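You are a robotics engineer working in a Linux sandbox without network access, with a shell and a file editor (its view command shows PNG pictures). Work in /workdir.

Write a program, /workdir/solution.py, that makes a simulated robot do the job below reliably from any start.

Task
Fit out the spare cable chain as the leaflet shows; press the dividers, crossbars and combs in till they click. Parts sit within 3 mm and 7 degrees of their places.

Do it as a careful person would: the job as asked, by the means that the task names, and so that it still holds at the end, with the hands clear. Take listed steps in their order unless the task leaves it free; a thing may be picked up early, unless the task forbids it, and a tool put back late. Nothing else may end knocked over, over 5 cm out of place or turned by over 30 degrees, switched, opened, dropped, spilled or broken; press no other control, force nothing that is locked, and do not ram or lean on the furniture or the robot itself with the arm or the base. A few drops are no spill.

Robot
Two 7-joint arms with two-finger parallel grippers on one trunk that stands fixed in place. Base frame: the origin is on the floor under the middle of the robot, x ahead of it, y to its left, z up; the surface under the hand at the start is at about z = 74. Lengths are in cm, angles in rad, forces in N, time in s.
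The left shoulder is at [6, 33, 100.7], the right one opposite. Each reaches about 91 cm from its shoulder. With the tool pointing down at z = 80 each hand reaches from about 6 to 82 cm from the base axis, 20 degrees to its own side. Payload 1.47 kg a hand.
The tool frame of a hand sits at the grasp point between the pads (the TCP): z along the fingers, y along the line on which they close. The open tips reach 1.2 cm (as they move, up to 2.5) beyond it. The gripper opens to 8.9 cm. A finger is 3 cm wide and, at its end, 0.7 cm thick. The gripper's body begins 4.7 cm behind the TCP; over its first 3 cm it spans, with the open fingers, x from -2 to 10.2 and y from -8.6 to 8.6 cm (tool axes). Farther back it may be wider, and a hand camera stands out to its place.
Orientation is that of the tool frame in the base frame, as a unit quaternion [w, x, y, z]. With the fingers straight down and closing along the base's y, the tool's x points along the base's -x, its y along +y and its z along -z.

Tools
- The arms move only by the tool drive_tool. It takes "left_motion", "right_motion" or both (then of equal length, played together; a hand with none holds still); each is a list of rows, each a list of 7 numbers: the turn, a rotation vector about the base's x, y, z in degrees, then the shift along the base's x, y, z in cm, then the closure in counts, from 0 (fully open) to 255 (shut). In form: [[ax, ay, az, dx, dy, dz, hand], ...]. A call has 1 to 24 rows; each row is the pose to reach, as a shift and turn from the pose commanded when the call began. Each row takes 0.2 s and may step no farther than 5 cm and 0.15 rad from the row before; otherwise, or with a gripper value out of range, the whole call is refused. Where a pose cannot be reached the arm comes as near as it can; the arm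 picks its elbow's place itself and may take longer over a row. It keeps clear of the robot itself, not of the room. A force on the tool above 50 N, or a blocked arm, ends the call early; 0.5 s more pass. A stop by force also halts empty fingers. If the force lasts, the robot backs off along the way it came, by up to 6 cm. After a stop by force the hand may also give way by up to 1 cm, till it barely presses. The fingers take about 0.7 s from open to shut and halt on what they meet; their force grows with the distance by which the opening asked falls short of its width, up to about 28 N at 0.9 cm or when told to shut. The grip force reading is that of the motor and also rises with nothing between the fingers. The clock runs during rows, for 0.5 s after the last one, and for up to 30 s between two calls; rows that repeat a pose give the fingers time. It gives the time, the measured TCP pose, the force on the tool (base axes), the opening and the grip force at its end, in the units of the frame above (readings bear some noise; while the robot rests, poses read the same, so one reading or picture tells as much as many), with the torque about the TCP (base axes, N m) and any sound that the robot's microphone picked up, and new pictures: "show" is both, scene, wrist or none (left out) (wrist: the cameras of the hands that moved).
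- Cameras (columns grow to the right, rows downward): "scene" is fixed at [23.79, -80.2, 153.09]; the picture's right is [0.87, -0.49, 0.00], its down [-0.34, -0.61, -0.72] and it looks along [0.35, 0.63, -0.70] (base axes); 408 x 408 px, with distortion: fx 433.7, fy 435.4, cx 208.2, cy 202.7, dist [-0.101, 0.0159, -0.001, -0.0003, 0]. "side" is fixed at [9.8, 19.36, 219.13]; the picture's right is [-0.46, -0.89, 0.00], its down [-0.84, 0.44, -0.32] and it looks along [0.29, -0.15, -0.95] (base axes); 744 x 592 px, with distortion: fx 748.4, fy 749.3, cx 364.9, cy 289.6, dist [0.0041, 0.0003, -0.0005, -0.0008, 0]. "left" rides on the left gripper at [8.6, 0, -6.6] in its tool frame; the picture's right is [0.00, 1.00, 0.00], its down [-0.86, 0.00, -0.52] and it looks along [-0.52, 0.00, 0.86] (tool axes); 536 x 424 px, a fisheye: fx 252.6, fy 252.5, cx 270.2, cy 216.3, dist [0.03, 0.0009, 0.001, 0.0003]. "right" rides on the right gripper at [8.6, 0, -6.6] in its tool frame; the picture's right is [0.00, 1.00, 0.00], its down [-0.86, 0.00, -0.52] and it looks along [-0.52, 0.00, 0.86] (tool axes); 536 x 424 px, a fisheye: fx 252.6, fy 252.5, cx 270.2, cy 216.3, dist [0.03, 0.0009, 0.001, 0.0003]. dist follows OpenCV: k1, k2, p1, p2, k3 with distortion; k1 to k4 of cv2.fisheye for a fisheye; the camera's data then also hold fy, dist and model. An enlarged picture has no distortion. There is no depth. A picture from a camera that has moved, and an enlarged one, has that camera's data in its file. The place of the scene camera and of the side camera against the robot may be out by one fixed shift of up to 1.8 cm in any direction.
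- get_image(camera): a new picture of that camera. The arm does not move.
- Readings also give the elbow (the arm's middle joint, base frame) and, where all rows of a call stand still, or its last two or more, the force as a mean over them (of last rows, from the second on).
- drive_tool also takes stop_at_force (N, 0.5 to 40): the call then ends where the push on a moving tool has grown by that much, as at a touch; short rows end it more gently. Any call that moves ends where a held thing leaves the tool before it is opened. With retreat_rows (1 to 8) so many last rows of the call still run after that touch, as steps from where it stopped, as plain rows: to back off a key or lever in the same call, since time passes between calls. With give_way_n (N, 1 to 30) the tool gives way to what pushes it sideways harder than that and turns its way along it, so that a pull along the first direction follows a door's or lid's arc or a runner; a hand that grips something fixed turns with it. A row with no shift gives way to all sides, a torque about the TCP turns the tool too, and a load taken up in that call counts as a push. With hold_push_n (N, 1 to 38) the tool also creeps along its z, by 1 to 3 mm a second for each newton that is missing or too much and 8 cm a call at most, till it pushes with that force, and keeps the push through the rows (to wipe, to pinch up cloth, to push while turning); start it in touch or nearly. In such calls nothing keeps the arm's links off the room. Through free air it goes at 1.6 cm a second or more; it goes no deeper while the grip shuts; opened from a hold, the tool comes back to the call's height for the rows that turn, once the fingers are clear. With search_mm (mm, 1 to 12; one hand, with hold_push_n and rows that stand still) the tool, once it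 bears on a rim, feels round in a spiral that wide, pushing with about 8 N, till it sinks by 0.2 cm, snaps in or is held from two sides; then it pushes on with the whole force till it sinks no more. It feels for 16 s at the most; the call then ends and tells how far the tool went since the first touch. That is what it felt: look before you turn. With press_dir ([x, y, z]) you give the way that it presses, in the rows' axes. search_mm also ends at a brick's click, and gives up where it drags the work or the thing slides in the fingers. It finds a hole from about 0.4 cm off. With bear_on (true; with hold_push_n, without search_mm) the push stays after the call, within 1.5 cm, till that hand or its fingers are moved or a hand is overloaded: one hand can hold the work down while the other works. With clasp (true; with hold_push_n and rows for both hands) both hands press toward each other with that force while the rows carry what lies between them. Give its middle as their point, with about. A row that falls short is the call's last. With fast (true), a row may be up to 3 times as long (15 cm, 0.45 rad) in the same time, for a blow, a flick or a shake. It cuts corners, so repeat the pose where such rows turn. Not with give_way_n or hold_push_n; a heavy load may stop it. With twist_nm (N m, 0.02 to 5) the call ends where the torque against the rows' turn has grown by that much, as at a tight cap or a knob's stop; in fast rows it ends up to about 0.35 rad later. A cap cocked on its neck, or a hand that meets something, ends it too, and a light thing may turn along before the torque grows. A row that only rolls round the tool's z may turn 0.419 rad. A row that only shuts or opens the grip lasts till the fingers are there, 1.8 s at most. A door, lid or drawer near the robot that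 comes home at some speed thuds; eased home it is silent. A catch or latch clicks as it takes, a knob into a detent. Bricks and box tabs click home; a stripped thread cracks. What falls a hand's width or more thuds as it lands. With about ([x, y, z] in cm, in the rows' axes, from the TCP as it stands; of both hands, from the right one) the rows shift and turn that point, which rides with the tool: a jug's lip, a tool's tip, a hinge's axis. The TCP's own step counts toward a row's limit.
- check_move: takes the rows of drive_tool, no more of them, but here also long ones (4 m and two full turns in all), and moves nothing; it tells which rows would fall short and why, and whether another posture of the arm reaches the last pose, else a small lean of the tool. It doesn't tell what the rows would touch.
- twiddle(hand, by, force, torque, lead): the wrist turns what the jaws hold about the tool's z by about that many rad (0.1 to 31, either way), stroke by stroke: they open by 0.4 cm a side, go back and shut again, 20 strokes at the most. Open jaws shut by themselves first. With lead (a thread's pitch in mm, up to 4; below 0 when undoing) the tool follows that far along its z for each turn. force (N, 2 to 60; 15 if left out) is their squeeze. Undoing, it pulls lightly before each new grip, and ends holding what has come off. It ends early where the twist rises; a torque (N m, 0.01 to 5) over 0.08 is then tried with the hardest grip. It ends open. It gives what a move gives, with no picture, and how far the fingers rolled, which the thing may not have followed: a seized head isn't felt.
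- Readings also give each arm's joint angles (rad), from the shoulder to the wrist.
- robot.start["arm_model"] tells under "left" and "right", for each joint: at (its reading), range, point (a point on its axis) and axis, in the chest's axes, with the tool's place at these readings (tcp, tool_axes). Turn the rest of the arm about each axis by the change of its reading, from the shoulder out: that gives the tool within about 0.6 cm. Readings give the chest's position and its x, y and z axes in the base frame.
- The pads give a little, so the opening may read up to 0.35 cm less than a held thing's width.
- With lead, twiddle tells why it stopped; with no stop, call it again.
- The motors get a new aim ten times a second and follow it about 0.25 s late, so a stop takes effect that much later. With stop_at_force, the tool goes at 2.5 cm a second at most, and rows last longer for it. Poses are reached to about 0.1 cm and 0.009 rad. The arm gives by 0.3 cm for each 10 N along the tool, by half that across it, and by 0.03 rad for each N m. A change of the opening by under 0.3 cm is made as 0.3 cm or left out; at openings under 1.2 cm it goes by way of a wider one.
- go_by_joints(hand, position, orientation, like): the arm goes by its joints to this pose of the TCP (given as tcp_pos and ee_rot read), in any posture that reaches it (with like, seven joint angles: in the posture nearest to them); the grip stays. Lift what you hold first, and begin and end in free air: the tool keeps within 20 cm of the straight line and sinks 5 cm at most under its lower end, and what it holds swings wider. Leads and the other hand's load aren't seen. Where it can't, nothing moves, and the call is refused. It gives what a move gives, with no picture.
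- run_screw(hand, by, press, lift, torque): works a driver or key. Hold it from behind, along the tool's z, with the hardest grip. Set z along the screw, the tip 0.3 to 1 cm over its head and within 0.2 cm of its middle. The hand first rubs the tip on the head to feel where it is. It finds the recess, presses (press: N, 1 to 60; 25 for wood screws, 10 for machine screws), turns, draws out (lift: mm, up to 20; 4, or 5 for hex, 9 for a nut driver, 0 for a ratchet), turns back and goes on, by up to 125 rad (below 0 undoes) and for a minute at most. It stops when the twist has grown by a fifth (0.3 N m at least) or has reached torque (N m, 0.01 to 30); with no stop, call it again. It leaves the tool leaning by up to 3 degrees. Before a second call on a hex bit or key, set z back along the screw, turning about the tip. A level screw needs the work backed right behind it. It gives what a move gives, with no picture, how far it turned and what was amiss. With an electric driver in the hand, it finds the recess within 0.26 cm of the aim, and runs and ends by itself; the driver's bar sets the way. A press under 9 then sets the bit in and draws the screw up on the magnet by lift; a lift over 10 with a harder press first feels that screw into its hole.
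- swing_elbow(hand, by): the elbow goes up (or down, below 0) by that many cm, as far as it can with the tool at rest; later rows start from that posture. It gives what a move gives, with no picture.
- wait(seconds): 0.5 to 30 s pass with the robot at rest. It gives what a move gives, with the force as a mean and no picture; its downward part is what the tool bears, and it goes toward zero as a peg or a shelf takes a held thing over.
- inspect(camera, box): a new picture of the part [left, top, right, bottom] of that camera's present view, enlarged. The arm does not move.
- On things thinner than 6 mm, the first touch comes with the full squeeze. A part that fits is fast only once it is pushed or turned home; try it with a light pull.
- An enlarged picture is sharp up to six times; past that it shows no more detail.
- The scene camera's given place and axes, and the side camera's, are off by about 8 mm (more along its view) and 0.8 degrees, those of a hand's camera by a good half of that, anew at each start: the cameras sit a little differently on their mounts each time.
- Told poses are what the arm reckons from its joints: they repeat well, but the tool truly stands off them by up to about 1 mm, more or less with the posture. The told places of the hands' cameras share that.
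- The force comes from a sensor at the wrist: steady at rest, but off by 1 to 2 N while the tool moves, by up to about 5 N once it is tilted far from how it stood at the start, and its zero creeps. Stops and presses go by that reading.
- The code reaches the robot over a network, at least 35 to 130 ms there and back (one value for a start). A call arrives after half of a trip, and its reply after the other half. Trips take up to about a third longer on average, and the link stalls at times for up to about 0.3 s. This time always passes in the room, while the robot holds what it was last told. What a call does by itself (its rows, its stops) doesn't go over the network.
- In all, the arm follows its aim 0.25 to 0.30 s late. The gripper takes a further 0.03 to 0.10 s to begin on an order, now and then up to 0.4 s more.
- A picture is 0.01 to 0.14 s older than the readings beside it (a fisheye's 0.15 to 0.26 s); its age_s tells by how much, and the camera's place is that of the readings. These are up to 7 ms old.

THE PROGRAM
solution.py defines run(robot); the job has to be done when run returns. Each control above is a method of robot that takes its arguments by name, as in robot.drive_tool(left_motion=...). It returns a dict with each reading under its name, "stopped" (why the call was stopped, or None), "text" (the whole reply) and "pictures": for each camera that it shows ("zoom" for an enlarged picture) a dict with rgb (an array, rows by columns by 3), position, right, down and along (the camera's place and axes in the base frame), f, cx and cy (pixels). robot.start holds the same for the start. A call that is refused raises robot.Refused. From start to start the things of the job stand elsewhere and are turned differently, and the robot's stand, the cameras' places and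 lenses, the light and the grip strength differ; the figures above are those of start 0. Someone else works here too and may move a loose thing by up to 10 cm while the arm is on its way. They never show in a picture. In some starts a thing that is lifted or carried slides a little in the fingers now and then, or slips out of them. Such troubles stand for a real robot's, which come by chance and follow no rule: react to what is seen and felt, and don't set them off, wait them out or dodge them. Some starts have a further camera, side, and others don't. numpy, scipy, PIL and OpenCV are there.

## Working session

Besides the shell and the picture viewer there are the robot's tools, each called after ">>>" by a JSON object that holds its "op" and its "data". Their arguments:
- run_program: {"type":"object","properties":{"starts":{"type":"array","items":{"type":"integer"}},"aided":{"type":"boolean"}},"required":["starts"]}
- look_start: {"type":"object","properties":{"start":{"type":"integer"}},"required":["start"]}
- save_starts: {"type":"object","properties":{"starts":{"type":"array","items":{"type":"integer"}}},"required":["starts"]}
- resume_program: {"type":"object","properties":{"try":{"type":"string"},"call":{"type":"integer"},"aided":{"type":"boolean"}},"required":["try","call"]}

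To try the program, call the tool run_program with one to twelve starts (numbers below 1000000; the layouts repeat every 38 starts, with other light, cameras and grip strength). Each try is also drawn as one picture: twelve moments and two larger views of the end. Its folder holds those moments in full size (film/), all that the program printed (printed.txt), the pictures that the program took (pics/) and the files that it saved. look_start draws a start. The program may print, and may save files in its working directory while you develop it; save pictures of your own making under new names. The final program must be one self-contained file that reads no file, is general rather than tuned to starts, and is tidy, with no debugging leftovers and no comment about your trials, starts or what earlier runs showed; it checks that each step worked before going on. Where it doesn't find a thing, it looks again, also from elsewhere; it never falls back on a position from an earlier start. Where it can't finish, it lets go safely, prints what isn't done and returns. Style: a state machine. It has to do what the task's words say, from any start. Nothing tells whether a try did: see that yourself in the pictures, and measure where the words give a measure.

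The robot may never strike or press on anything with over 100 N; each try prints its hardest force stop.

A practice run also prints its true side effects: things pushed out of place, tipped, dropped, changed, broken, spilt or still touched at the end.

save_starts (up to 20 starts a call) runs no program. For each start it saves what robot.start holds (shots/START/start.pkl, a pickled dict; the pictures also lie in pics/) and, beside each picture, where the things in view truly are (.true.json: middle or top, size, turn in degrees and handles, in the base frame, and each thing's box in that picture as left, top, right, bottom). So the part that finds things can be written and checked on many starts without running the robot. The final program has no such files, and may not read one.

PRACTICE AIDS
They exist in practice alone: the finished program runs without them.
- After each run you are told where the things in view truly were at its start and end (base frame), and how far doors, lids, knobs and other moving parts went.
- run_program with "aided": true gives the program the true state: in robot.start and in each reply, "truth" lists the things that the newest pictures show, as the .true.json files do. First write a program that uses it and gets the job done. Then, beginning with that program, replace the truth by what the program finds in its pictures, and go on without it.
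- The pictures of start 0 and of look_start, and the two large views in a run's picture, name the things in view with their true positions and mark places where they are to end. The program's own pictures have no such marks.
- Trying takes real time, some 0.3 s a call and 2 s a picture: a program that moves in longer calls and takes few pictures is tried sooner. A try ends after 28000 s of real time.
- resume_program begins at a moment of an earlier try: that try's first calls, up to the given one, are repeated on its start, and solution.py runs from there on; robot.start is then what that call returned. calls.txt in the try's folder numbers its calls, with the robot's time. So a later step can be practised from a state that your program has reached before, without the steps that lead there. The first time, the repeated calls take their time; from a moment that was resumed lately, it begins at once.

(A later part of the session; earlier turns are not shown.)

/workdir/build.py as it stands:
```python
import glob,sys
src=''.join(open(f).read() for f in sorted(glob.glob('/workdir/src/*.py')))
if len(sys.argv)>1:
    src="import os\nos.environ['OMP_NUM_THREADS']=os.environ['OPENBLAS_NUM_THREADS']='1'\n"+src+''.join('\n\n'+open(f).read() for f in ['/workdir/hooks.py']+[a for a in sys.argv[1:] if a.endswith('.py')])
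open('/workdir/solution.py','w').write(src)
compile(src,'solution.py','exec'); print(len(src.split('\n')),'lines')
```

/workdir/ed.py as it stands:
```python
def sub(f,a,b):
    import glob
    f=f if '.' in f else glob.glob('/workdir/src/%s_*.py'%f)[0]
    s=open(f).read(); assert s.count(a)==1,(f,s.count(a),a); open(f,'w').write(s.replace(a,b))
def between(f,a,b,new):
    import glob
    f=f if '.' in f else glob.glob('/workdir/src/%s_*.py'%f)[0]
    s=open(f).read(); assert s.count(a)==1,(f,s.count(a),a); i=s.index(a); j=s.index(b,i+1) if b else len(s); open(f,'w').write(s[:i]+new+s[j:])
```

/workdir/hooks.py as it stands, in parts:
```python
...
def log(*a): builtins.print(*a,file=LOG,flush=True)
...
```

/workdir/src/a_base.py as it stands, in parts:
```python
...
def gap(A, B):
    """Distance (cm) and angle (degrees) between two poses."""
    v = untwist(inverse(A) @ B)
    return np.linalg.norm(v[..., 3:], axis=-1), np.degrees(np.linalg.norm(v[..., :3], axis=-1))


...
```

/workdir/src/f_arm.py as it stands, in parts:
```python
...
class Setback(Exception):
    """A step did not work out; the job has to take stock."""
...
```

>>> {"op": "run_program", "data": {"starts": [1043,1044,1045,1046,1047,1048,1049,1050,1051,1052,1053,1054]}}

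```text
start 1043: the program ran to its end; ended at 1096 s after 847 calls; force stops 0; side effects: none; picture: runs/054_start1043/film.png
truly, at the start (base frame, cm): chain shelf middle [69.6, -18.6, 76.1], turned -94.0 degrees; chain shelf middle [69.2, -25.2, 76.1], turned -94.0 degrees; chain divider middle [47.1, 13.7, 74.4], turned -31.0 degrees; chain divider middle [47.3, 5.5, 74.4], turned -45.0 degrees; chain divider middle [47.8, -6.9, 74.4], turned 15.0 degrees; chain divider middle [70.7, -3.4, 74.6], turned 47.0 degrees; chain crossbar middle [45.6, 39.3, 74.7], turned -91.0 degrees; chain crossbar middle [58.5, 51.9, 74.7], turned 177.0 degrees; chain crossbar middle [49.2, 48.2, 74.7], turned -147.0 degrees; chain crossbar middle [77.8, 47.9, 74.7], turned -93.0 degrees; chain crossbar middle [77.7, 35.3, 74.7], turned 63.0 degrees; tie comb middle [51.8, 30.9, 74.8], turned -173.0 degrees; tie comb middle [83.5, 38.8, 74.6], turned -78.0 degrees; divider holder middle [62.6, -21.5, 74.9], turned -94.0 degrees
truly, at the end (base frame, cm): chain shelf middle [61.5, 21.2, 77.4], turned 90.0 degrees; chain shelf middle [61.5, 8.8, 77.4], turned -89.0 degrees; chain divider middle [63.3, 21.2, 76.8], turned 90.0 degrees; chain divider middle [59.7, 21.2, 76.8], turned 90.0 degrees; chain divider middle [63.3, 8.8, 76.8], turned 90.0 degrees; chain divider middle [59.7, 8.8, 76.8], turned 90.0 degrees; chain crossbar middle [61.5, 2.6, 79.1], turned -90.0 degrees; chain crossbar middle [61.5, 27.4, 79.1], turned 90.0 degrees; chain crossbar middle [61.5, 8.8, 79.1], turned -90.0 degrees; chain crossbar middle [61.5, 15.0, 79.1], turned -90.0 degrees; chain crossbar middle [61.5, 21.2, 79.1], turned 90.0 degrees; tie comb middle [61.5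, 33.7, 76.5], turned 90.0 degrees; tie comb middle [61.5, -3.7, 76.5], turned 90.0 degrees; divider holder middle [62.6, -21.5, 74.9], turned -94.0 degrees

start 1044: the program ran to its end; ended at 993 s after 797 calls; force stops 0; side effects: none; picture: runs/054_start1044/film.png
truly, at the start (base frame, cm): chain shelf middle [73.5, -37.9, 76.1], turned -97.0 degrees; chain shelf middle [72.6, -44.4, 76.1], turned -97.0 degrees; chain divider middle [62.6, -16.4, 75.6], turned 104.0 degrees; chain divider middle [47.4, -25.0, 74.4], turned 43.0 degrees; chain divider middle [68.9, -26.6, 74.6], turned -127.0 degrees; chain divider middle [49.3, -43.9, 74.4], turned 87.0 degrees; chain crossbar middle [41.9, 23.8, 74.7], turned 8.0 degrees; chain crossbar middle [51.6, 20.0, 74.7], turned 87.0 degrees; chain crossbar middle [72.1, 37.6, 74.7], turned 40.0 degrees; chain crossbar middle [62.2, 25.2, 74.7], turned -176.0 degrees; chain crossbar middle [80.6, 22.2, 74.7], turned -162.0 degrees; tie comb middle [42.8, -1.7, 74.6], turned -52.0 degrees; tie comb middle [62.2, -6.1, 75.8], turned -12.0 degrees
truly, at the end (base frame, cm): chain shelf middle [61.5, -11.2, 77.4], turned -90.0 degrees; chain shelf middle [61.6, 1.2, 77.4], turned 90.0 degrees; chain divider middle [63.3, 1.2, 76.8], turned 90.0 degrees; chain divider middle [59.7, 1.2, 76.8], turned -90.0 degrees; chain divider middle [59.7, -11.2, 76.8], turned 90.0 degrees; chain divider middle [63.3, -11.2, 76.8], turned 90.0 degrees; chain crossbar middle [61.5, -11.2, 79.1], turned 90.0 degrees; chain crossbar middle [61.5, 1.2, 79.1], turned 90.0 degrees; chain crossbar middle [61.5, 7.4, 79.1], turned 90.0 degrees; chain crossbar middle [61.5, -5.0, 79.1], turned 90.0 degrees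; chain crossbar middle [61.5, -17.4, 79.1], turned -90.0 degrees; tie comb middle [61.5, 13.7, 76.5], turned 90.0 degrees; tie comb middle [61.5, -23.7, 76.5], turned 90.0 degrees; divider holder middle [66.3, -40.3, 74.9], turned -97.0 degrees
pick: the right hand has lost what it held

start 1045: the program ran to its end; ended at 1210 s after 890 calls; force stops 0; side effects: none; picture: runs/054_start1045/film.png
truly, at the start (base frame, cm): chain shelf middle [73.4, -38.6, 76.1], turned -83.0 degrees; chain shelf middle [74.1, -45.1, 76.1], turned -83.0 degrees; chain divider middle [53.6, -29.4, 75.6], turned 144.0 degrees; chain divider middle [53.6, -16.9, 75.4], turned 167.0 degrees; chain divider middle [43.1, -13.5, 74.4], turned 57.0 degrees; chain divider middle [64.3, -51.6, 75.3], turned 117.0 degrees; chain crossbar middle [52.7, 24.9, 74.7], turned 23.0 degrees; chain crossbar middle [59.3, 35.0, 74.7], turned 6.0 degrees; chain crossbar middle [36.3, 14.3, 74.7], turned 2.0 degrees; chain crossbar middle [62.2, 17.6, 74.7], turned -24.0 degrees; chain crossbar middle [75.9, 21.2, 74.7], turned -5.0 degrees; tie comb middle [75.3, 6.4, 74.6], turned -177.0 degrees; tie comb middle [58.3, -24.1, 75.8], turned -168.0 degrees; divider holder middle [67.0, -42.6, 74.9], turned -83.0 degrees; comb holder middle [71.0, -10.0, 74.8], turned -90.0 degrees
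truly, at the end (base frame, cm): chain shelf middle [56.5, -3.8, 77.4], turned -90.0 degrees; chain shelf middle [56.5, -16.2, 77.4], turned 90.0 degrees; chain divider middle [54.7, -3.8, 76.8], turned -90.0 degrees; chain divider middle [58.3, -3.8, 76.8], turned -90.0 degrees; chain divider middle [58.3, -16.2, 76.8], turned 90.0 degrees; chain divider middle [54.7, -16.2, 76.8], turned 90.0 degrees; chain crossbar middle [56.5, -3.8, 79.1], turned 90.0 degrees; chain crossbar middle [56.5, -16.2, 79.1], turned -90.0 degrees; chain crossbar middle [56.5, -10.0, 79.1], turned 90.0 degrees; chain crossbar middle [56.5, -22.4, 79.1], turned 90.0 degrees; chain crossbar middle [56.5, 2.4, 79.1], turned 90.0 degrees; tie comb middle [56.5, -28.7, 76.5], turned -90.0 degrees; tie comb middle [56.5, 8.7, 76.5], turned -90.0 degrees; divider holder middle [67.0, -42.6, 74.9], turned -83.0 degrees
carry: the left arm was stopped: stopped (left hand): the held thing left the tool; the commanded pose is now the measured one
pick: the right arm fell 0.5 cm and 0 degrees short

start 1046: the program ran to its end; ended at 1004 s after 812 calls; force stops 0; side effects: none; picture: runs/054_start1046/film.png
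truly, at the start (base frame, cm): chain shelf middle [76.8, -36.2, 76.1], turned -89.0 degrees; chain shelf middle [76.9, -42.8, 76.1], turned -89.0 degrees; chain divider middle [71.0, -23.5, 74.6], turned -112.0 degrees; chain divider middle [49.6, -6.4, 74.4], turned 151.0 degrees; chain divider middle [64.0, -31.1, 75.5], turned -38.0 degrees; chain divider middle [63.3, -21.3, 75.6], turned -144.0 degrees; chain crossbar middle [53.9, 30.6, 74.7], turned 16.0 degrees; chain crossbar middle [45.8, 3.3, 74.7], turned 134.0 degrees; chain crossbar middle [72.9, 19.0, 74.7], turned -166.0 degrees; chain crossbar middle [87.5, 25.9, 74.7], turned 20.0 degrees; chain crossbar middle [73.8, 32.9, 74.7], turned 58.0 degrees; tie comb middle [79.1, -25.0, 74.6], turned -32.0 degrees; tie comb middle [63.0, 9.2, 75.8], turned -20.0 degrees
truly, at the end (base frame, cm): chain shelf middle [61.5, -11.2, 77.4], turned -90.0 degrees; chain shelf middle [61.6, 1.2, 77.4], turned 90.0 degrees; chain divider middle [59.7, -11.2, 76.8], turned -90.0 degrees; chain divider middle [59.7, 1.2, 76.8], turned -90.0 degrees; chain divider middle [63.3, -11.2, 76.8], turned 90.0 degrees; chain divider middle [63.3, 1.2, 76.8], turned -90.0 degrees; chain crossbar middle [61.5, 1.2, 79.1], turned 90.0 degrees; chain crossbar middle [61.5, -17.4, 79.1], turned 90.0 degrees; chain crossbar middle [61.5, 7.4, 79.1], turned -90.0 degrees; chain crossbar middle [61.5, -5.0, 79.1], turned 90.0 degrees; chain crossbar middle [61.5, -11.2, 79.1], turned 90.0 degrees; tie comb middle [61.5, 13.7, 76.5], turned 90.0 degrees; tie comb middle [61.5, -23.7, 76.5], turned 90.0 degrees; divider holder middle [70.0, -39.5, 74.9], turned -89.0 degrees

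start 1047: the program ran to its end; ended at 1149 s after 912 calls; force stops 0; side effects: none; picture: runs/054_start1047/film.png
truly, at the start (base frame, cm): chain shelf middle [81.0, -38.2, 76.1], turned -107.0 degrees; chain shelf middle [79.1, -44.5, 76.1], turned -107.0 degrees; chain divider middle [53.5, -22.6, 74.7], turned 9.0 degrees; chain divider middle [56.5, -28.6, 74.4], turned -26.0 degrees; chain divider middle [51.9, -2.2, 74.4], turned 172.0 degrees; chain divider middle [48.7, -11.6, 74.4], turned 98.0 degrees; chain crossbar middle [58.4, 21.4, 74.7], turned 76.0 degrees; chain crossbar middle [41.4, 12.5, 74.7], turned 103.0 degrees; chain crossbar middle [46.1, 24.5, 74.7], turned 6.0 degrees; chain crossbar middle [67.7, 36.0, 74.7], turned 32.0 degrees; chain crossbar middle [75.1, 17.5, 74.7], turned -24.0 degrees; tie comb middle [81.3, 27.9, 74.6], turned -65.0 degrees; tie comb middle [63.2, -17.8, 75.8], turned 3.0 degrees
truly, at the end (base frame, cm): chain shelf middle [61.5, 1.2, 77.4], turned 91.0 degrees; chain shelf middle [61.4, -11.2, 77.4], turned 90.0 degrees; chain divider middle [59.7, -11.2, 76.8], turned -90.0 degrees; chain divider middle [63.3, -11.2, 76.8], turned 90.0 degrees; chain divider middle [59.7, 1.2, 76.8], turned 90.0 degrees; chain divider middle [63.3, 1.2, 76.8], turned 90.0 degrees; chain crossbar middle [61.5, 7.4, 79.1], turned 90.0 degrees; chain crossbar middle [61.5, -17.4, 79.1], turned 90.0 degrees; chain crossbar middle [61.5, 1.2, 79.1], turned 90.0 degrees; chain crossbar middle [61.5, -5.0, 79.1], turned 90.0 degrees; chain crossbar middle [61.5, -11.2, 79.1], turned -90.0 degrees; tie comb middle [61.5, -23.7, 76.5], turned 90.0 degrees; tie comb middle [61.5, 13.7, 76.5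], turned 90.0 degrees; divider holder middle [73.6, -39.3, 74.9], turned -107.0 degrees
pick: the jaws shut to 0.0 cm on the crossbar, not to 2.2

start 1048: the program ran to its end; ended at 993 s after 783 calls; force stops 0; side effects: none; picture: runs/054_start1048/film.png
truly, at the start (base frame, cm): chain shelf middle [62.9, -28.1, 76.1], turned -92.0 degrees; chain shelf middle [62.8, -34.7, 76.1], turned -92.0 degrees; chain divider middle [43.5, -32.8, 75.2], turned 48.0 degrees; chain divider middle [73.4, -28.7, 74.4], turned 99.0 degrees; chain divider middle [54.4, 7.8, 75.7], turned 34.0 degrees; chain divider middle [38.0, -19.9, 74.4], turned -4.0 degrees; chain crossbar middle [88.9, 36.7, 74.7], turned -73.0 degrees; chain crossbar middle [36.4, 30.7, 74.7], turned -142.0 degrees; chain crossbar middle [41.1, 8.2, 74.7], turned 37.0 degrees; chain crossbar middle [61.9, 37.0, 74.7], turned 174.0 degrees; chain crossbar middle [73.3, 28.1, 74.7], turned 155.0 degrees; tie comb middle [65.8, -17.1, 74.6], turned 3.0 degrees; tie comb middle [41.9, -7.8, 74.6], turned 77.0 degrees; divider holder middle [56.0, -31.2, 74.9], turned -92.0 degrees; comb holder middle [71.0, 5.0, 74.8], turned -90.0 degrees
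truly, at the end (base frame, cm): chain shelf middle [56.6, 11.2, 77.4], turned 90.0 degrees; chain shelf middle [56.5, -1.2, 77.4], turned -90.0 degrees; chain divider middle [54.7, -1.2, 76.8], turned 90.0 degrees; chain divider middle [58.3, -1.2, 76.8], turned -90.0 degrees; chain divider middle [58.3, 11.2, 76.8], turned -90.0 degrees; chain divider middle [54.7, 11.2, 76.8], turned 90.0 degrees; chain crossbar middle [56.5, -1.2, 79.1], turned -90.0 degrees; chain crossbar middle [56.5, 11.2, 79.1], turned -90.0 degrees; chain crossbar middle [56.5, 5.0, 79.1], turned 90.0 degrees; chain crossbar middle [56.5, 17.4, 79.1], turned 90.0 degrees; chain crossbar middle [56.5, -7.4, 79.1], turned 90.0 degrees; tie comb middle [56.5, -13.7, 76.5], turned -90.0 degrees; tie comb middle [56.5, 23.7, 76.5], turned -90.0 degrees; divider holder middle [56.0, -31.2, 74.9], turned -92.0 degrees

start 1049: the program ran to its end; ended at 1152 s after 878 calls; force stops 0; side effects: none; picture: runs/054_start1049/film.png
truly, at the start (base frame, cm): chain shelf middle [66.8, -24.2, 76.1], turned -90.0 degrees; chain shelf middle [66.8, -30.8, 76.1], turned -90.0 degrees; chain divider middle [41.1, -0.6, 74.4], turned 16.0 degrees; chain divider middle [71.8, -41.6, 74.4], turned 99.0 degrees; chain divider middle [56.2, 0.7, 75.4], turned 82.0 degrees; chain divider middle [76.0, -7.4, 74.4], turned -65.0 degrees; chain crossbar middle [35.1, 22.4, 74.7], turned 74.0 degrees; chain crossbar middle [65.9, 33.1, 74.7], turned -108.0 degrees; chain crossbar middle [54.1, 45.6, 74.7], turned -49.0 degrees; chain crossbar middle [65.2, 19.8, 74.7], turned -4.0 degrees; chain crossbar middle [39.2, 40.6, 74.7], turned 12.0 degrees; tie comb middle [72.7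, -14.3, 74.6], turned 62.0 degrees; tie comb middle [67.6, 20.7, 75.6], turned -4.0 degrees; divider holder middle [60.0, -27.5, 74.9], turned -90.0 degrees; comb holder middle [71.0, 5.0, 74.8], turned -90.0 degrees
truly, at the end (base frame, cm): chain shelf middle [56.5, 11.2, 77.4], turned -90.0 degrees; chain shelf middle [56.5, -1.2, 77.4], turned -90.0 degrees; chain divider middle [54.7, 11.2, 76.8], turned 90.0 degrees; chain divider middle [58.3, -1.2, 76.8], turned -90.0 degrees; chain divider middle [58.3, 11.2, 76.8], turned -90.0 degrees; chain divider middle [54.7, -1.2, 76.8], turned 90.0 degrees; chain crossbar middle [56.5, 17.4, 79.1], turned 90.0 degrees; chain crossbar middle [56.5, -1.2, 79.1], turned -90.0 degrees; chain crossbar middle [56.5, 5.0, 79.1], turned -90.0 degrees; chain crossbar middle [56.5, 11.2, 79.1], turned -90.0 degrees; chain crossbar middle [56.5, -7.4, 79.1], turned -90.0 degrees; tie comb middle [56.5, -13.7, 76.5], turned 90.0 degrees; tie comb middle [56.5, 23.7, 76.5], turned -90.0 degrees; divider holder middle [60.0, -27.5, 74.9], turned -90.0 degrees
pick: the right arm fell 0.4 cm and 0 degrees short

start 1050: the program ran to its end; ended at 1141 s after 856 calls; force stops 0; side effects: none; picture: runs/054_start1050/film.png
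truly, at the start (base frame, cm): chain shelf middle [61.1, -24.4, 76.1], turned -102.0 degrees; chain shelf middle [59.7, -30.8, 76.1], turned -102.0 degrees; chain divider middle [60.6, -3.0, 75.6], turned -162.0 degrees; chain divider middle [48.2, -0.5, 74.4], turned -121.0 degrees; chain divider middle [58.2, -6.7, 75.3], turned 179.0 degrees; chain divider middle [70.3, -15.3, 74.4], turned -150.0 degrees; chain crossbar middle [85.7, 42.8, 74.7], turned 17.0 degrees; chain crossbar middle [34.6, 38.5, 74.7], turned -36.0 degrees; chain crossbar middle [48.7, 36.0, 74.7], turned -81.0 degrees; chain crossbar middle [73.2, 32.4, 74.7], turned 25.0 degrees; chain crossbar middle [76.5, 47.4, 74.7], turned -2.0 degrees; tie comb middle [40.6, 12.8, 74.6], turned -140.0 degrees; tie comb middle [87.8, -25.7, 74.6], turned 154.0 degrees; divider holder middle [53.8, -26.2, 74.9], turned -102.0 degrees
truly, at the end (base frame, cm): chain shelf middle [61.5, 3.8, 77.4], turned -90.0 degrees; chain shelf middle [61.6, 16.2, 77.4], turned -90.0 degrees; chain divider middle [59.7, 16.2, 76.8], turned -90.0 degrees; chain divider middle [59.7, 3.8, 76.8], turned -90.0 degrees; chain divider middle [63.3, 16.2, 76.8], turned -90.0 degrees; chain divider middle [63.3, 3.8, 76.8], turned 90.0 degrees; chain crossbar middle [61.5, 3.8, 79.1], turned 90.0 degrees; chain crossbar middle [61.5, 10.0, 79.1], turned -90.0 degrees; chain crossbar middle [61.5, -2.4, 79.1], turned -90.0 degrees; chain crossbar middle [61.5, 22.4, 79.1], turned 90.0 degrees; chain crossbar middle [61.5, 16.2, 79.1], turned 90.0 degrees; tie comb middle [61.5, 28.7, 76.5], turned 90.0 degrees; tie comb middle [61.5, -8.7, 76.5], turned -90.0 degrees; divider holder middle [53.8, -26.2, 74.9], turned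 -102.0 degrees

start 1051: the program ran to its end; ended at 1038 s after 776 calls; force stops 0; side effects: none; picture: runs/054_start1051/film.png
truly, at the start (base frame, cm): chain shelf middle [74.2, -37.7, 76.1], turned -98.0 degrees; chain shelf middle [73.2, -44.2, 76.1], turned -98.0 degrees; chain divider middle [47.7, -10.0, 74.4], turned 102.0 degrees; chain divider middle [36.4, -37.1, 74.4], turned 9.0 degrees; chain divider middle [40.5, -10.1, 74.4], turned -179.0 degrees; chain divider middle [46.6, -20.5, 74.4], turned -154.0 degrees; chain crossbar middle [55.9, 30.7, 74.7], turned 4.0 degrees; chain crossbar middle [48.9, -2.7, 74.7], turned -23.0 degrees; chain crossbar middle [37.5, 4.7, 74.7], turned -160.0 degrees; chain crossbar middle [45.7, 23.6, 74.7], turned -65.0 degrees; chain crossbar middle [67.4, 35.7, 74.7], turned 89.0 degrees; tie comb middle [69.7, 23.8, 74.6], turned 144.0 degrees; tie comb middle [61.9, -25.8, 75.6], turned -90.0 degrees
truly, at the end (base frame, cm): chain shelf middle [61.6, -11.2, 77.4], turned 90.0 degrees; chain shelf middle [61.6, 1.2, 77.4], turned -90.0 degrees; chain divider middle [59.7, -11.2, 76.8], turned -90.0 degrees; chain divider middle [63.3, -11.2, 76.8], turned 90.0 degrees; chain divider middle [59.7, 1.2, 76.8], turned -90.0 degrees; chain divider middle [63.3, 1.2, 76.8], turned -90.0 degrees; chain crossbar middle [61.5, 7.4, 79.1], turned -90.0 degrees; chain crossbar middle [61.5, -17.4, 79.1], turned -90.0 degrees; chain crossbar middle [61.5, -11.2, 79.1], turned 90.0 degrees; chain crossbar middle [61.5, 1.2, 79.1], turned -90.0 degrees; chain crossbar middle [61.5, -5.0, 79.1], turned 90.0 degrees; tie comb middle [61.5, -23.7, 76.5], turned 90.0 degrees; tie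 comb middle [61.5, 13.7, 76.5], turned 90.0 degrees; divider holder middle [67.0, -40.0, 74.9], turned -98.0 degrees

start 1052: the program ran to its end; ended at 979 s after 771 calls; force stops 0; side effects: none; picture: runs/054_start1052/film.png
truly, at the start (base frame, cm): chain shelf middle [74.6, -23.0, 76.1], turned -92.0 degrees; chain shelf middle [74.4, -29.6, 76.1], turned -92.0 degrees; chain divider middle [48.7, -5.0, 74.4], turned 81.0 degrees; chain divider middle [40.0, -14.1, 74.4], turned 80.0 degrees; chain divider middle [79.6, -14.8, 74.4], turned 55.0 degrees; chain divider middle [39.8, 1.5, 74.4], turned -21.0 degrees; chain crossbar middle [45.4, 46.0, 74.7], turned -103.0 degrees; chain crossbar middle [45.4, 18.8, 74.7], turned 51.0 degrees; chain crossbar middle [65.8, 37.0, 74.7], turned 16.0 degrees; chain crossbar middle [63.2, 53.3, 74.7], turned -86.0 degrees; chain crossbar middle [79.1, 48.7, 74.7], turned 173.0 degrees; tie comb middle [72.9, 42.0, 74.6], turned -177.0 degrees; tie comb middle [79.2, 30.1, 74.6], turned 151.0 degrees
truly, at the end (base frame, cm): chain shelf middle [61.6, 3.8, 77.4], turned -90.0 degrees; chain shelf middle [61.6, 16.2, 77.4], turned 90.0 degrees; chain divider middle [63.3, 16.2, 76.8], turned -90.0 degrees; chain divider middle [59.7, 3.8, 76.8], turned 90.0 degrees; chain divider middle [63.3, 3.8, 76.8], turned 90.0 degrees; chain divider middle [59.7, 16.2, 76.8], turned 90.0 degrees; chain crossbar middle [61.5, 22.4, 79.1], turned -90.0 degrees; chain crossbar middle [61.5, -2.4, 79.1], turned 90.0 degrees; chain crossbar middle [61.5, 16.2, 79.1], turned 90.0 degrees; chain crossbar middle [61.5, 10.0, 79.1], turned -90.0 degrees; chain crossbar middle [61.5, 3.8,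 79.1], turned 90.0 degrees; tie comb middle [61.5, -8.7, 76.5], turned 90.0 degrees; tie comb middle [61.5, 28.7, 76.5], turned 90.0 degrees; divider holder middle [67.7, -26.1, 74.9], turned -92.0 degrees

start 1053: the program ran to its end; ended at 1205 s after 867 calls; force stops 0; side effects: none; picture: runs/054_start1053/film.png
truly, at the start (base frame, cm): chain shelf middle [71.8, -34.2, 76.1], turned -90.0 degrees; chain shelf middle [71.8, -40.8, 76.1], turned -90.0 degrees; chain divider middle [56.9, -28.0, 75.5], turned 45.0 degrees; chain divider middle [50.2, -23.4, 74.4], turned 56.0 degrees; chain divider middle [73.6, -21.8, 74.4], turned -111.0 degrees; chain divider middle [58.2, -50.4, 74.4], turned 112.0 degrees; chain crossbar middle [55.0, 30.8, 74.7], turned 7.0 degrees; chain crossbar middle [70.0, 20.1, 74.7], turned -115.0 degrees; chain crossbar middle [36.7, 22.1, 74.7], turned -22.0 degrees; chain crossbar middle [45.2, 17.3, 74.7], turned 174.0 degrees; chain crossbar middle [73.3, 35.4, 74.7], turned -173.0 degrees; tie comb middle [45.0, -0.3, 74.6], turned -119.0 degrees; tie comb middle [62.3, -1.1, 75.8], turned -17.0 degrees; divider holder middle [65.0, -37.5, 74.9], turned -90.0 degrees
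truly, at the end (base frame, cm): chain shelf middle [61.4, 1.2, 77.4], turned -90.0 degrees; chain shelf middle [61.5, -11.2, 77.4], turned 90.0 degrees; chain divider middle [59.7, -11.2, 76.8], turned 90.0 degrees; chain divider middle [59.7, 1.2, 76.8], turned -90.0 degrees; chain divider middle [63.3, -11.2, 76.8], turned 90.0 degrees; chain divider middle [63.3, 1.2, 76.8], turned 90.0 degrees; chain crossbar middle [61.5, -11.2, 79.1], turned 90.0 degrees; chain crossbar middle [61.5, -5.0, 79.1], turned 90.0 degrees; chain crossbar middle [61.5, -17.4, 79.1], turned -90.0 degrees; chain crossbar middle [61.5, 1.2, 79.1], turned -90.0 degrees; chain crossbar middle [61.5, 7.4, 79.1], turned -90.0 degrees; tie comb middle [61.5, 13.7, 76.5], turned 90.0 degrees; tie comb middle [61.5, -23.7, 76.5], turned 90.0 degrees; divider holder middle [65.0, -37.5, 74.9], turned -90.0 degrees
pick: the right arm fell 0.4 cm and 1 degrees short

start 1054: the program ran to its end; ended at 1233 s after 923 calls; force stops 0; side effects: none; picture: runs/054_start1054/film.png
truly, at the start (base frame, cm): chain shelf middle [67.4, -32.3, 76.1], turned -82.0 degrees; chain shelf middle [68.4, -38.9, 76.1], turned -82.0 degrees; chain divider middle [49.1, -3.2, 74.8], turned 176.0 degrees; chain divider middle [31.0, -6.5, 74.4], turned 178.0 degrees; chain divider middle [69.6, -21.0, 74.4], turned 73.0 degrees; chain divider middle [64.0, -3.3, 74.8], turned -179.0 degrees; chain crossbar middle [32.2, 18.2, 74.7], turned 173.0 degrees; chain crossbar middle [31.8, 1.0, 74.7], turned -50.0 degrees; chain crossbar middle [60.2, 30.2, 74.7], turned -109.0 degrees; chain crossbar middle [32.2, 30.3, 74.7], turned -80.0 degrees; chain crossbar middle [72.2,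 43.5, 74.7], turned 147.0 degrees; tie comb middle [75.4, 22.4, 74.6], turned 156.0 degrees; tie comb middle [56.3, -7.8, 75.8], turned -141.0 degrees; comb holder middle [71.0, 0.0, 74.8], turned -90.0 degrees
truly, at the end (base frame, cm): chain shelf middle [56.5, -6.2, 77.4], turned 90.0 degrees; chain shelf middle [56.4, 6.2, 77.4], turned -90.0 degrees; chain divider middle [54.7, -6.2, 76.8], turned -90.0 degrees; chain divider middle [54.7, 6.2, 76.8], turned -90.0 degrees; chain divider middle [58.3, 6.2, 76.8], turned -90.0 degrees; chain divider middle [58.3, -6.2, 76.8], turned -90.0 degrees; chain crossbar middle [56.5, 0.0, 79.1], turned -90.0 degrees; chain crossbar middle [56.5, -12.4, 79.1], turned -90.0 degrees; chain crossbar middle [56.5, -6.2, 79.1], turned -90.0 degrees; chain crossbar middle [56.5, 12.4, 79.1], turned -90.0 degrees; chain crossbar middle [56.5, 6.2, 79.1], turned 90.0 degrees; tie comb middle [56.5, -18.7, 76.5], turned -90.0 degrees; tie comb middle [56.5, 18.7, 76.5], turned -90.0 degrees; divider holder middle [61.2, -36.5, 74.9], turned -82.0 degrees
```

```bash
cd /workdir; cat > ends.sh <<'E'
for d in runs/$1_*; do echo -n "$(basename $d | sed 's/.*start//'):$(( $(tail -1 $d/log.txt | awk '{print $NF}') - $(grep -o 'heard.*' $d/log.txt | grep -o pop | wc -l) ))/p$(grep -c 'heard.*pop' $d/log.txt)/t$(grep -c 'heard.*thud' $d/log.txt) "; done; echo
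E
sh ends.sh 054; for r in 1045 1049 1053; do grep -B7 "short" runs/054_start$r/log.txt | grep -v " pic \| wait" | cut -c1-210; echo; done; sed -n 88,221p src/f_arm.py
```

```text
1043:11/p0/t0 1044:11/p0/t0 1045:11/p0/t0 1046:11/p0/t0 1047:11/p0/t0 1048:11/p1/t0 1049:11/p0/t0 1050:11/p0/t0 1051:11/p0/t0 1052:11/p0/t0 1053:11/p0/t0 1054:11/p0/t0 
    pick right set pinch0 cost 2.6 gap 1.3 tilt 15 bite 1.13 (1.0s)
== pick crossbar call 721 cpu 110 setbacks 0
#722 978 go_by l 0  [36.06, 39.94, 99.99] F [-0.3, 0.9, -0.7] w 2.81 0.0 
#723 981 go_by r 0  [61.01, 14.89, 88.95] F [-1.4, -0.4, -0.4] w 3.38 0.1 
#724 982 drive r 2  [60.99, 14.82, 89.0] F [-1.1, -0.1, -0.4] w 3.38 0.1 
#725 983 drive r 1  [61.12, 14.89, 86.07] F [-0.9, 0.2, 1.3] w 3.38 0.1 
#726 984 drive r 1  [60.88, 14.79, 85.17] F [-1.1, 0.1, -0.4] w 3.38 0.1 
!! pick: the right arm fell 0.5 cm and 0 degrees short

== decide comb call 811 cpu 153 setbacks 0
    pick right pass pinch1 cost 5.2 gap 1.3 tilt 15 bite 0.78 (2.7s)
== pick comb call 811 cpu 156 setbacks 0
#812 1068 go_by r 0  [73.64, -14.78, 88.99] F [-0.4, -0.1, 0.0] w 4.8 0.1 
#813 1069 drive r 2  [73.61, -14.83, 88.97] F [-0.4, -0.1, 0.0] w 5.12 0.0 
#814 1070 drive r 1  [73.7, -14.77, 85.89] F [-0.6, -0.3, 1.7] w 5.12 0.0 
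#815 1070 drive r 1  [73.52, -14.81, 85.13] F [-0.3, -0.1, 0.0] w 5.12 0.1 
!! pick: the right arm fell 0.4 cm and 0 degrees short

== decide divider call 228 cpu 52 setbacks 0
    pick right pass pinch0 cost 5.5 gap 1.3 tilt 7 bite 0.93 (2.6s)
== pick divider call 228 cpu 55 setbacks 0
#229 313 go_by r 0  [74.55, -22.13, 88.98] F [0.4, 0.4, -0.1] w 3.64 0.0 
#230 314 drive r 2  [74.52, -22.13, 88.97] F [0.2, 0.2, -0.3] w 3.92 0.0 
#231 315 drive r 1  [74.64, -22.04, 86.14] F [0.2, 0.1, 1.5] w 3.92 0.1 
#232 316 drive r 1  [74.48, -22.21, 85.31] F [0.0, 0.1, -0.2] w 3.92 0.1 
!! pick: the right arm fell 0.4 cm and 1 degrees short

        return np.r_[bend @ axes, bend @ lever]


class Link:
    """The line to the robot, with its latest readings and the clicks and pops heard so far."""

    def __init__(self, robot):
        self.robot, self.readings = robot, dict(robot.start)
        self.clicks, self.pops, self.settled = 0, 0, True

    def call(self, tool, **arguments):
        try:
            reply = getattr(self.robot, tool)(**arguments)
        except self.robot.Refused as refusal:
            raise Refusal(f"{tool} was refused: {refusal}") from None
        self.readings.update(reply)
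        self.settled = tool in ("wait", "inspect")
        heard = " ".join(line for line in reply["text"].splitlines() if line.startswith("heard"))
        self.clicks += heard.count("snap") + heard.count("click")
        self.pops += heard.count("pop")
        return reply

    def settle(self):
        if not self.settled:
            self.call("wait", seconds=0.5)


class Arm:
    def __init__(self, link, hand):
        self.link, self.hand = link, hand
        self.side = 1 if hand == "left" else -1
        start = link.readings
        self.joints = Kinematics(start["arm_model"][hand],
                                 pose(np.transpose(start["chest axes"]), start["chest position"]))
        self.lens = {key: start["pictures"][hand][key] for key in ("f", "cx", "cy")}
        self.frame_size = np.array(start["pictures"][hand]["rgb"].shape[1::-1])
        self.home = shift(36, 40 * self.side, 100) @ HALF_TURN @ DOWN
        self.aim, self.closure = self.T, 0
        self.zero = np.zeros(6)             # what the wrist's sensor last read in free air
        self.mount, self.trust = MOUNT, 0.4     # the camera's pose on the tool, and how well that fitted
        self.white = None                   # the table's colour in that camera
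        self.load = self.pinch = None       # the part in the hand, and how it is held
        self.hold = self.expected = None    # its pose in the tool's frame: as last seen, and as it was gripped

    def reading(self, name):
        return np.array(self.link.readings[f"{self.hand}_{name}"], float)

    @property
    def T(self):
        return pose(Rotation.from_quat(np.roll(self.reading("ee_rot"), -1)).as_matrix(), self.reading("tcp_pos"))

    @property
    def q(self):
        return self.reading("joint angles")

    @property
    def opening(self):
        return float(self.reading("width"))

    @property
    def wrench(self):
        return np.r_[self.reading("moment"), self.reading("force")] - self.zero

    def rows(self, poses):
        turns = Rotation.from_matrix(poses[:, :3, :3] @ self.aim[:3, :3].T).as_rotvec(degrees=True)
        return np.c_[turns, poses[:, :3, 3] - self.aim[:3, 3], [self.closure] * len(poses)].tolist()

    def move(self, goal, step=3.5, **options):
        """Go straight to the goal, at step cm a row. Tells why the move was stopped, if it was."""
        start = self.aim
        length, degrees = gap(start, goal)
        count = int(max(length / step, degrees / 7.5)) + 1
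        poses = blend(start, goal, np.arange(1, count + 1) / count)
        for k in range(0, count, 24):
            reply = self.link.call("drive_tool", **{f"{self.hand}_motion": self.rows(poses[k:k + 24])}, **options)
            self.aim = poses[k:k + 24][-1]
            if "left the tool" in (reply["stopped"] or ""):
                raise Setback(f"the {self.hand} hand has lost what it held")
            if reply["stopped"]:
                line, gone = (goal - start)[:3, 3], (self.T - start)[:3, 3]
                self.aim = blend(start, goal, gone @ line / (line @ line)) if length > 0.1 else self.T
                return reply["stopped"]
        return None

    def glide(self, goal, step=3.5):
        """Go straight to the goal through free air."""
        for _ in range(2):
            length, degrees = gap(self.aim, self.T)
            if length > 0.09 or degrees > 0.7:
                self.aim = self.T
            stopped = self.move(goal, step)
            length, degrees = gap(goal, self.T)
            if stopped:
                raise Setback(f"the {self.hand} arm was stopped: {stopped}")
            self.zero = self.zero + self.wrench
            if length < 0.12 and degrees < 1:
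                return
        if length > 0.4 or degrees > 2.5:
            raise Setback(f"the {self.hand} arm fell {length:.1f} cm and {degrees:.0f} degrees short")

    def touch_down(self, goal, spare):
        """Go gently towards the goal, and back by spare if the fingers meet something. Tells whether they did."""
        met = self.move(goal, 0.1, stop_at_force=3)
        if met and spare > 0.03:
            self.aim = self.T
            self.move(self.aim @ shift(0, 0, -spare))
        return bool(met)

    def swing(self, goal, q):
        """Go to the goal by the joints."""
        turned = Rotation.from_matrix(goal[:3, :3]).as_quat()
        reply = self.link.call("go_by_joints", hand=self.hand, position=goal[:3, 3].tolist(),
                               orientation=np.roll(turned, 1).tolist(), like=q.tolist())
        self.aim = goal if gap(goal, self.T)[0] < 0.15 else self.T
        if reply["stopped"]:
            raise Setback(f"the {self.hand} arm was stopped: {reply['stopped']}")

    def give_way(self, wrench):
        """Move the aim so that this much of the load comes off the tool. Tells why that was stopped, if it was."""
        give = 0.85 * self.joints.give(self.q, wrench)
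        return self.move(pose(twist(give)[:3, :3] @ self.aim[:3, :3], self.aim[:3, 3] + give[3:]))

    def bear(self, force):
        """Make the tool, which rests on something, bear on it straight down with that force."""
        return self.give_way(np.r_[0, 0, 0, self.wrench[3:] - force * Z])

    def relax(self):
        """Give way till the tool is free of load, so that it stays where it is when the jaws open."""
        for _ in range(5):
            if np.linalg.norm(self.wrench * [10, 10, 15, 1, 1, 0.5]) < 3:
                break
            self.give_way(self.wrench)
        self.aim = self.T
```

```bash
cd /workdir && grep -B3 -A5 "heard.*pop" runs/054_start1048/log.txt | cut -c1-140; for r in 053_start1041 053_start1042 054_start1047; do grep -B10 -A14 "jaws shut to 0.0" runs/$r/log.txt | grep "verify\|relocate\|stop_at\|w 0.0" | sed "s/{'stop_at_force': /{/" | cut -c1-130; echo; done
```

```text
#611 779 drive l 1  [54.91, -1.18, 81.82] F [3.8, -3.8, 16.0] w 2.21 28.0 
#612 780 drive l 1  [54.92, -1.18, 81.82] F [5.7, -3.7, 19.2] w 2.21 28.2 
#613 781 drive l 1  [54.96, -1.22, 81.75] F [6.8, -4.9, 22.5] w 2.21 27.8  heard: snap
#614 782 drive l 1  [54.97, -1.22, 81.74] F [3.2, -2.3, -0.6] w 2.21 28.0  heard: pop
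#615 782 drive l 1  [54.97, -1.22, 81.74] F [1.4, -1.7, -1.4] w 2.21 27.7 
== let_go crossbar call 615 cpu 104 setbacks 0
#616 784 drive l 2  [55.0, -1.24, 81.88] F [0.9, -1.1, 0.0] w 2.81 0.1  heard: snap
#617 785 drive l 3  [53.68, -1.19, 83.78] F [0.6, -1.0, -0.3] w 2.81 0.0 
#618 786 drive l 1  [53.75, -1.26, 83.99] F [0.4, -0.9, 0.4] w 2.81 0.0 
    verify 0.94 n190 d[ 0.02 -0.03 -0.07] r[ 0.1 -0.2 -0.1]  (0.1s)
#634 865 drive l 11 {5} [57.9, 26.3, 77.0] F [0.5, -0.4, -1.0] w 3.55 0.1 
#635 867 drive l 2  [57.9, 26.3, 77.0] F [0.5, -0.4, -1.1] w 0.0 20.4 
    relocate True 0.00 d[-0.88  7.25  0.02] r[  0.   0. -13.] at [57.03 33.6  74.69] tilt 0  (1.0s)

    verify 0.96 n190 d[ 0.04  0.02 -0.07] r[-0.1 -0.2  0.2]  (0.1s)
#578 778 drive l 11 {5} [69.08, 48.72, 77.07] F [0.1, 0.4, 0.2] w 3.56 0.0 
#579 780 drive l 2  [69.07, 48.72, 77.06] F [0.1, 0.4, 0.2] w 0.0 22.1 
    relocate True 0.00 d[-1.75  8.92 -0.  ] r[-0.   0.   5.6] at [67.31 57.61 74.67] tilt 0  (1.2s)

    verify 0.95 n190 d[ 0.01 -0.06 -0.01] r[0.1 0.2 0.1]  (0.1s)
#736 922 drive l 11 {5} [34.08, 14.04, 77.13] F [0.1, 0.0, -0.3] w 3.48 0.0 
#737 923 drive l 2  [34.08, 14.04, 77.13] F [-0.1, -0.2, -0.1] w 0.0 22.5 
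    relocate True 0.00 d[1.17 6.79 0.02] r[   0.    -0.  -179.3] at [35.23 20.87 74.7 ] tilt 0  (1.2s)
```

```bash
cd /workdir && python - <<'E'
exec(open('ed.py').read())
sub('f','''        for _ in range(2):
            length, degrees = gap(self.aim, self.T)
            if length > 0.09''','''        for attempt in range(3):
            length, degrees = gap(self.aim, self.T)
            if length > 0.09''')
sub('f','''            if length < 0.12 and degrees < 1:
                return
        if length > 0.4 or degrees > 2.5:
            raise Setback(f"the {self.hand} arm fell {length:.1f} cm and {degrees:.0f} degrees short")''','''            if max(length / 0.12, degrees) < (3 if attempt else 1):
                return
        raise Setback(f"the {self.hand} arm ends {length:.1f} cm and {degrees:.0f} degrees off its goal")''')
E
python build.py dev
```

```text
2691 lines
```

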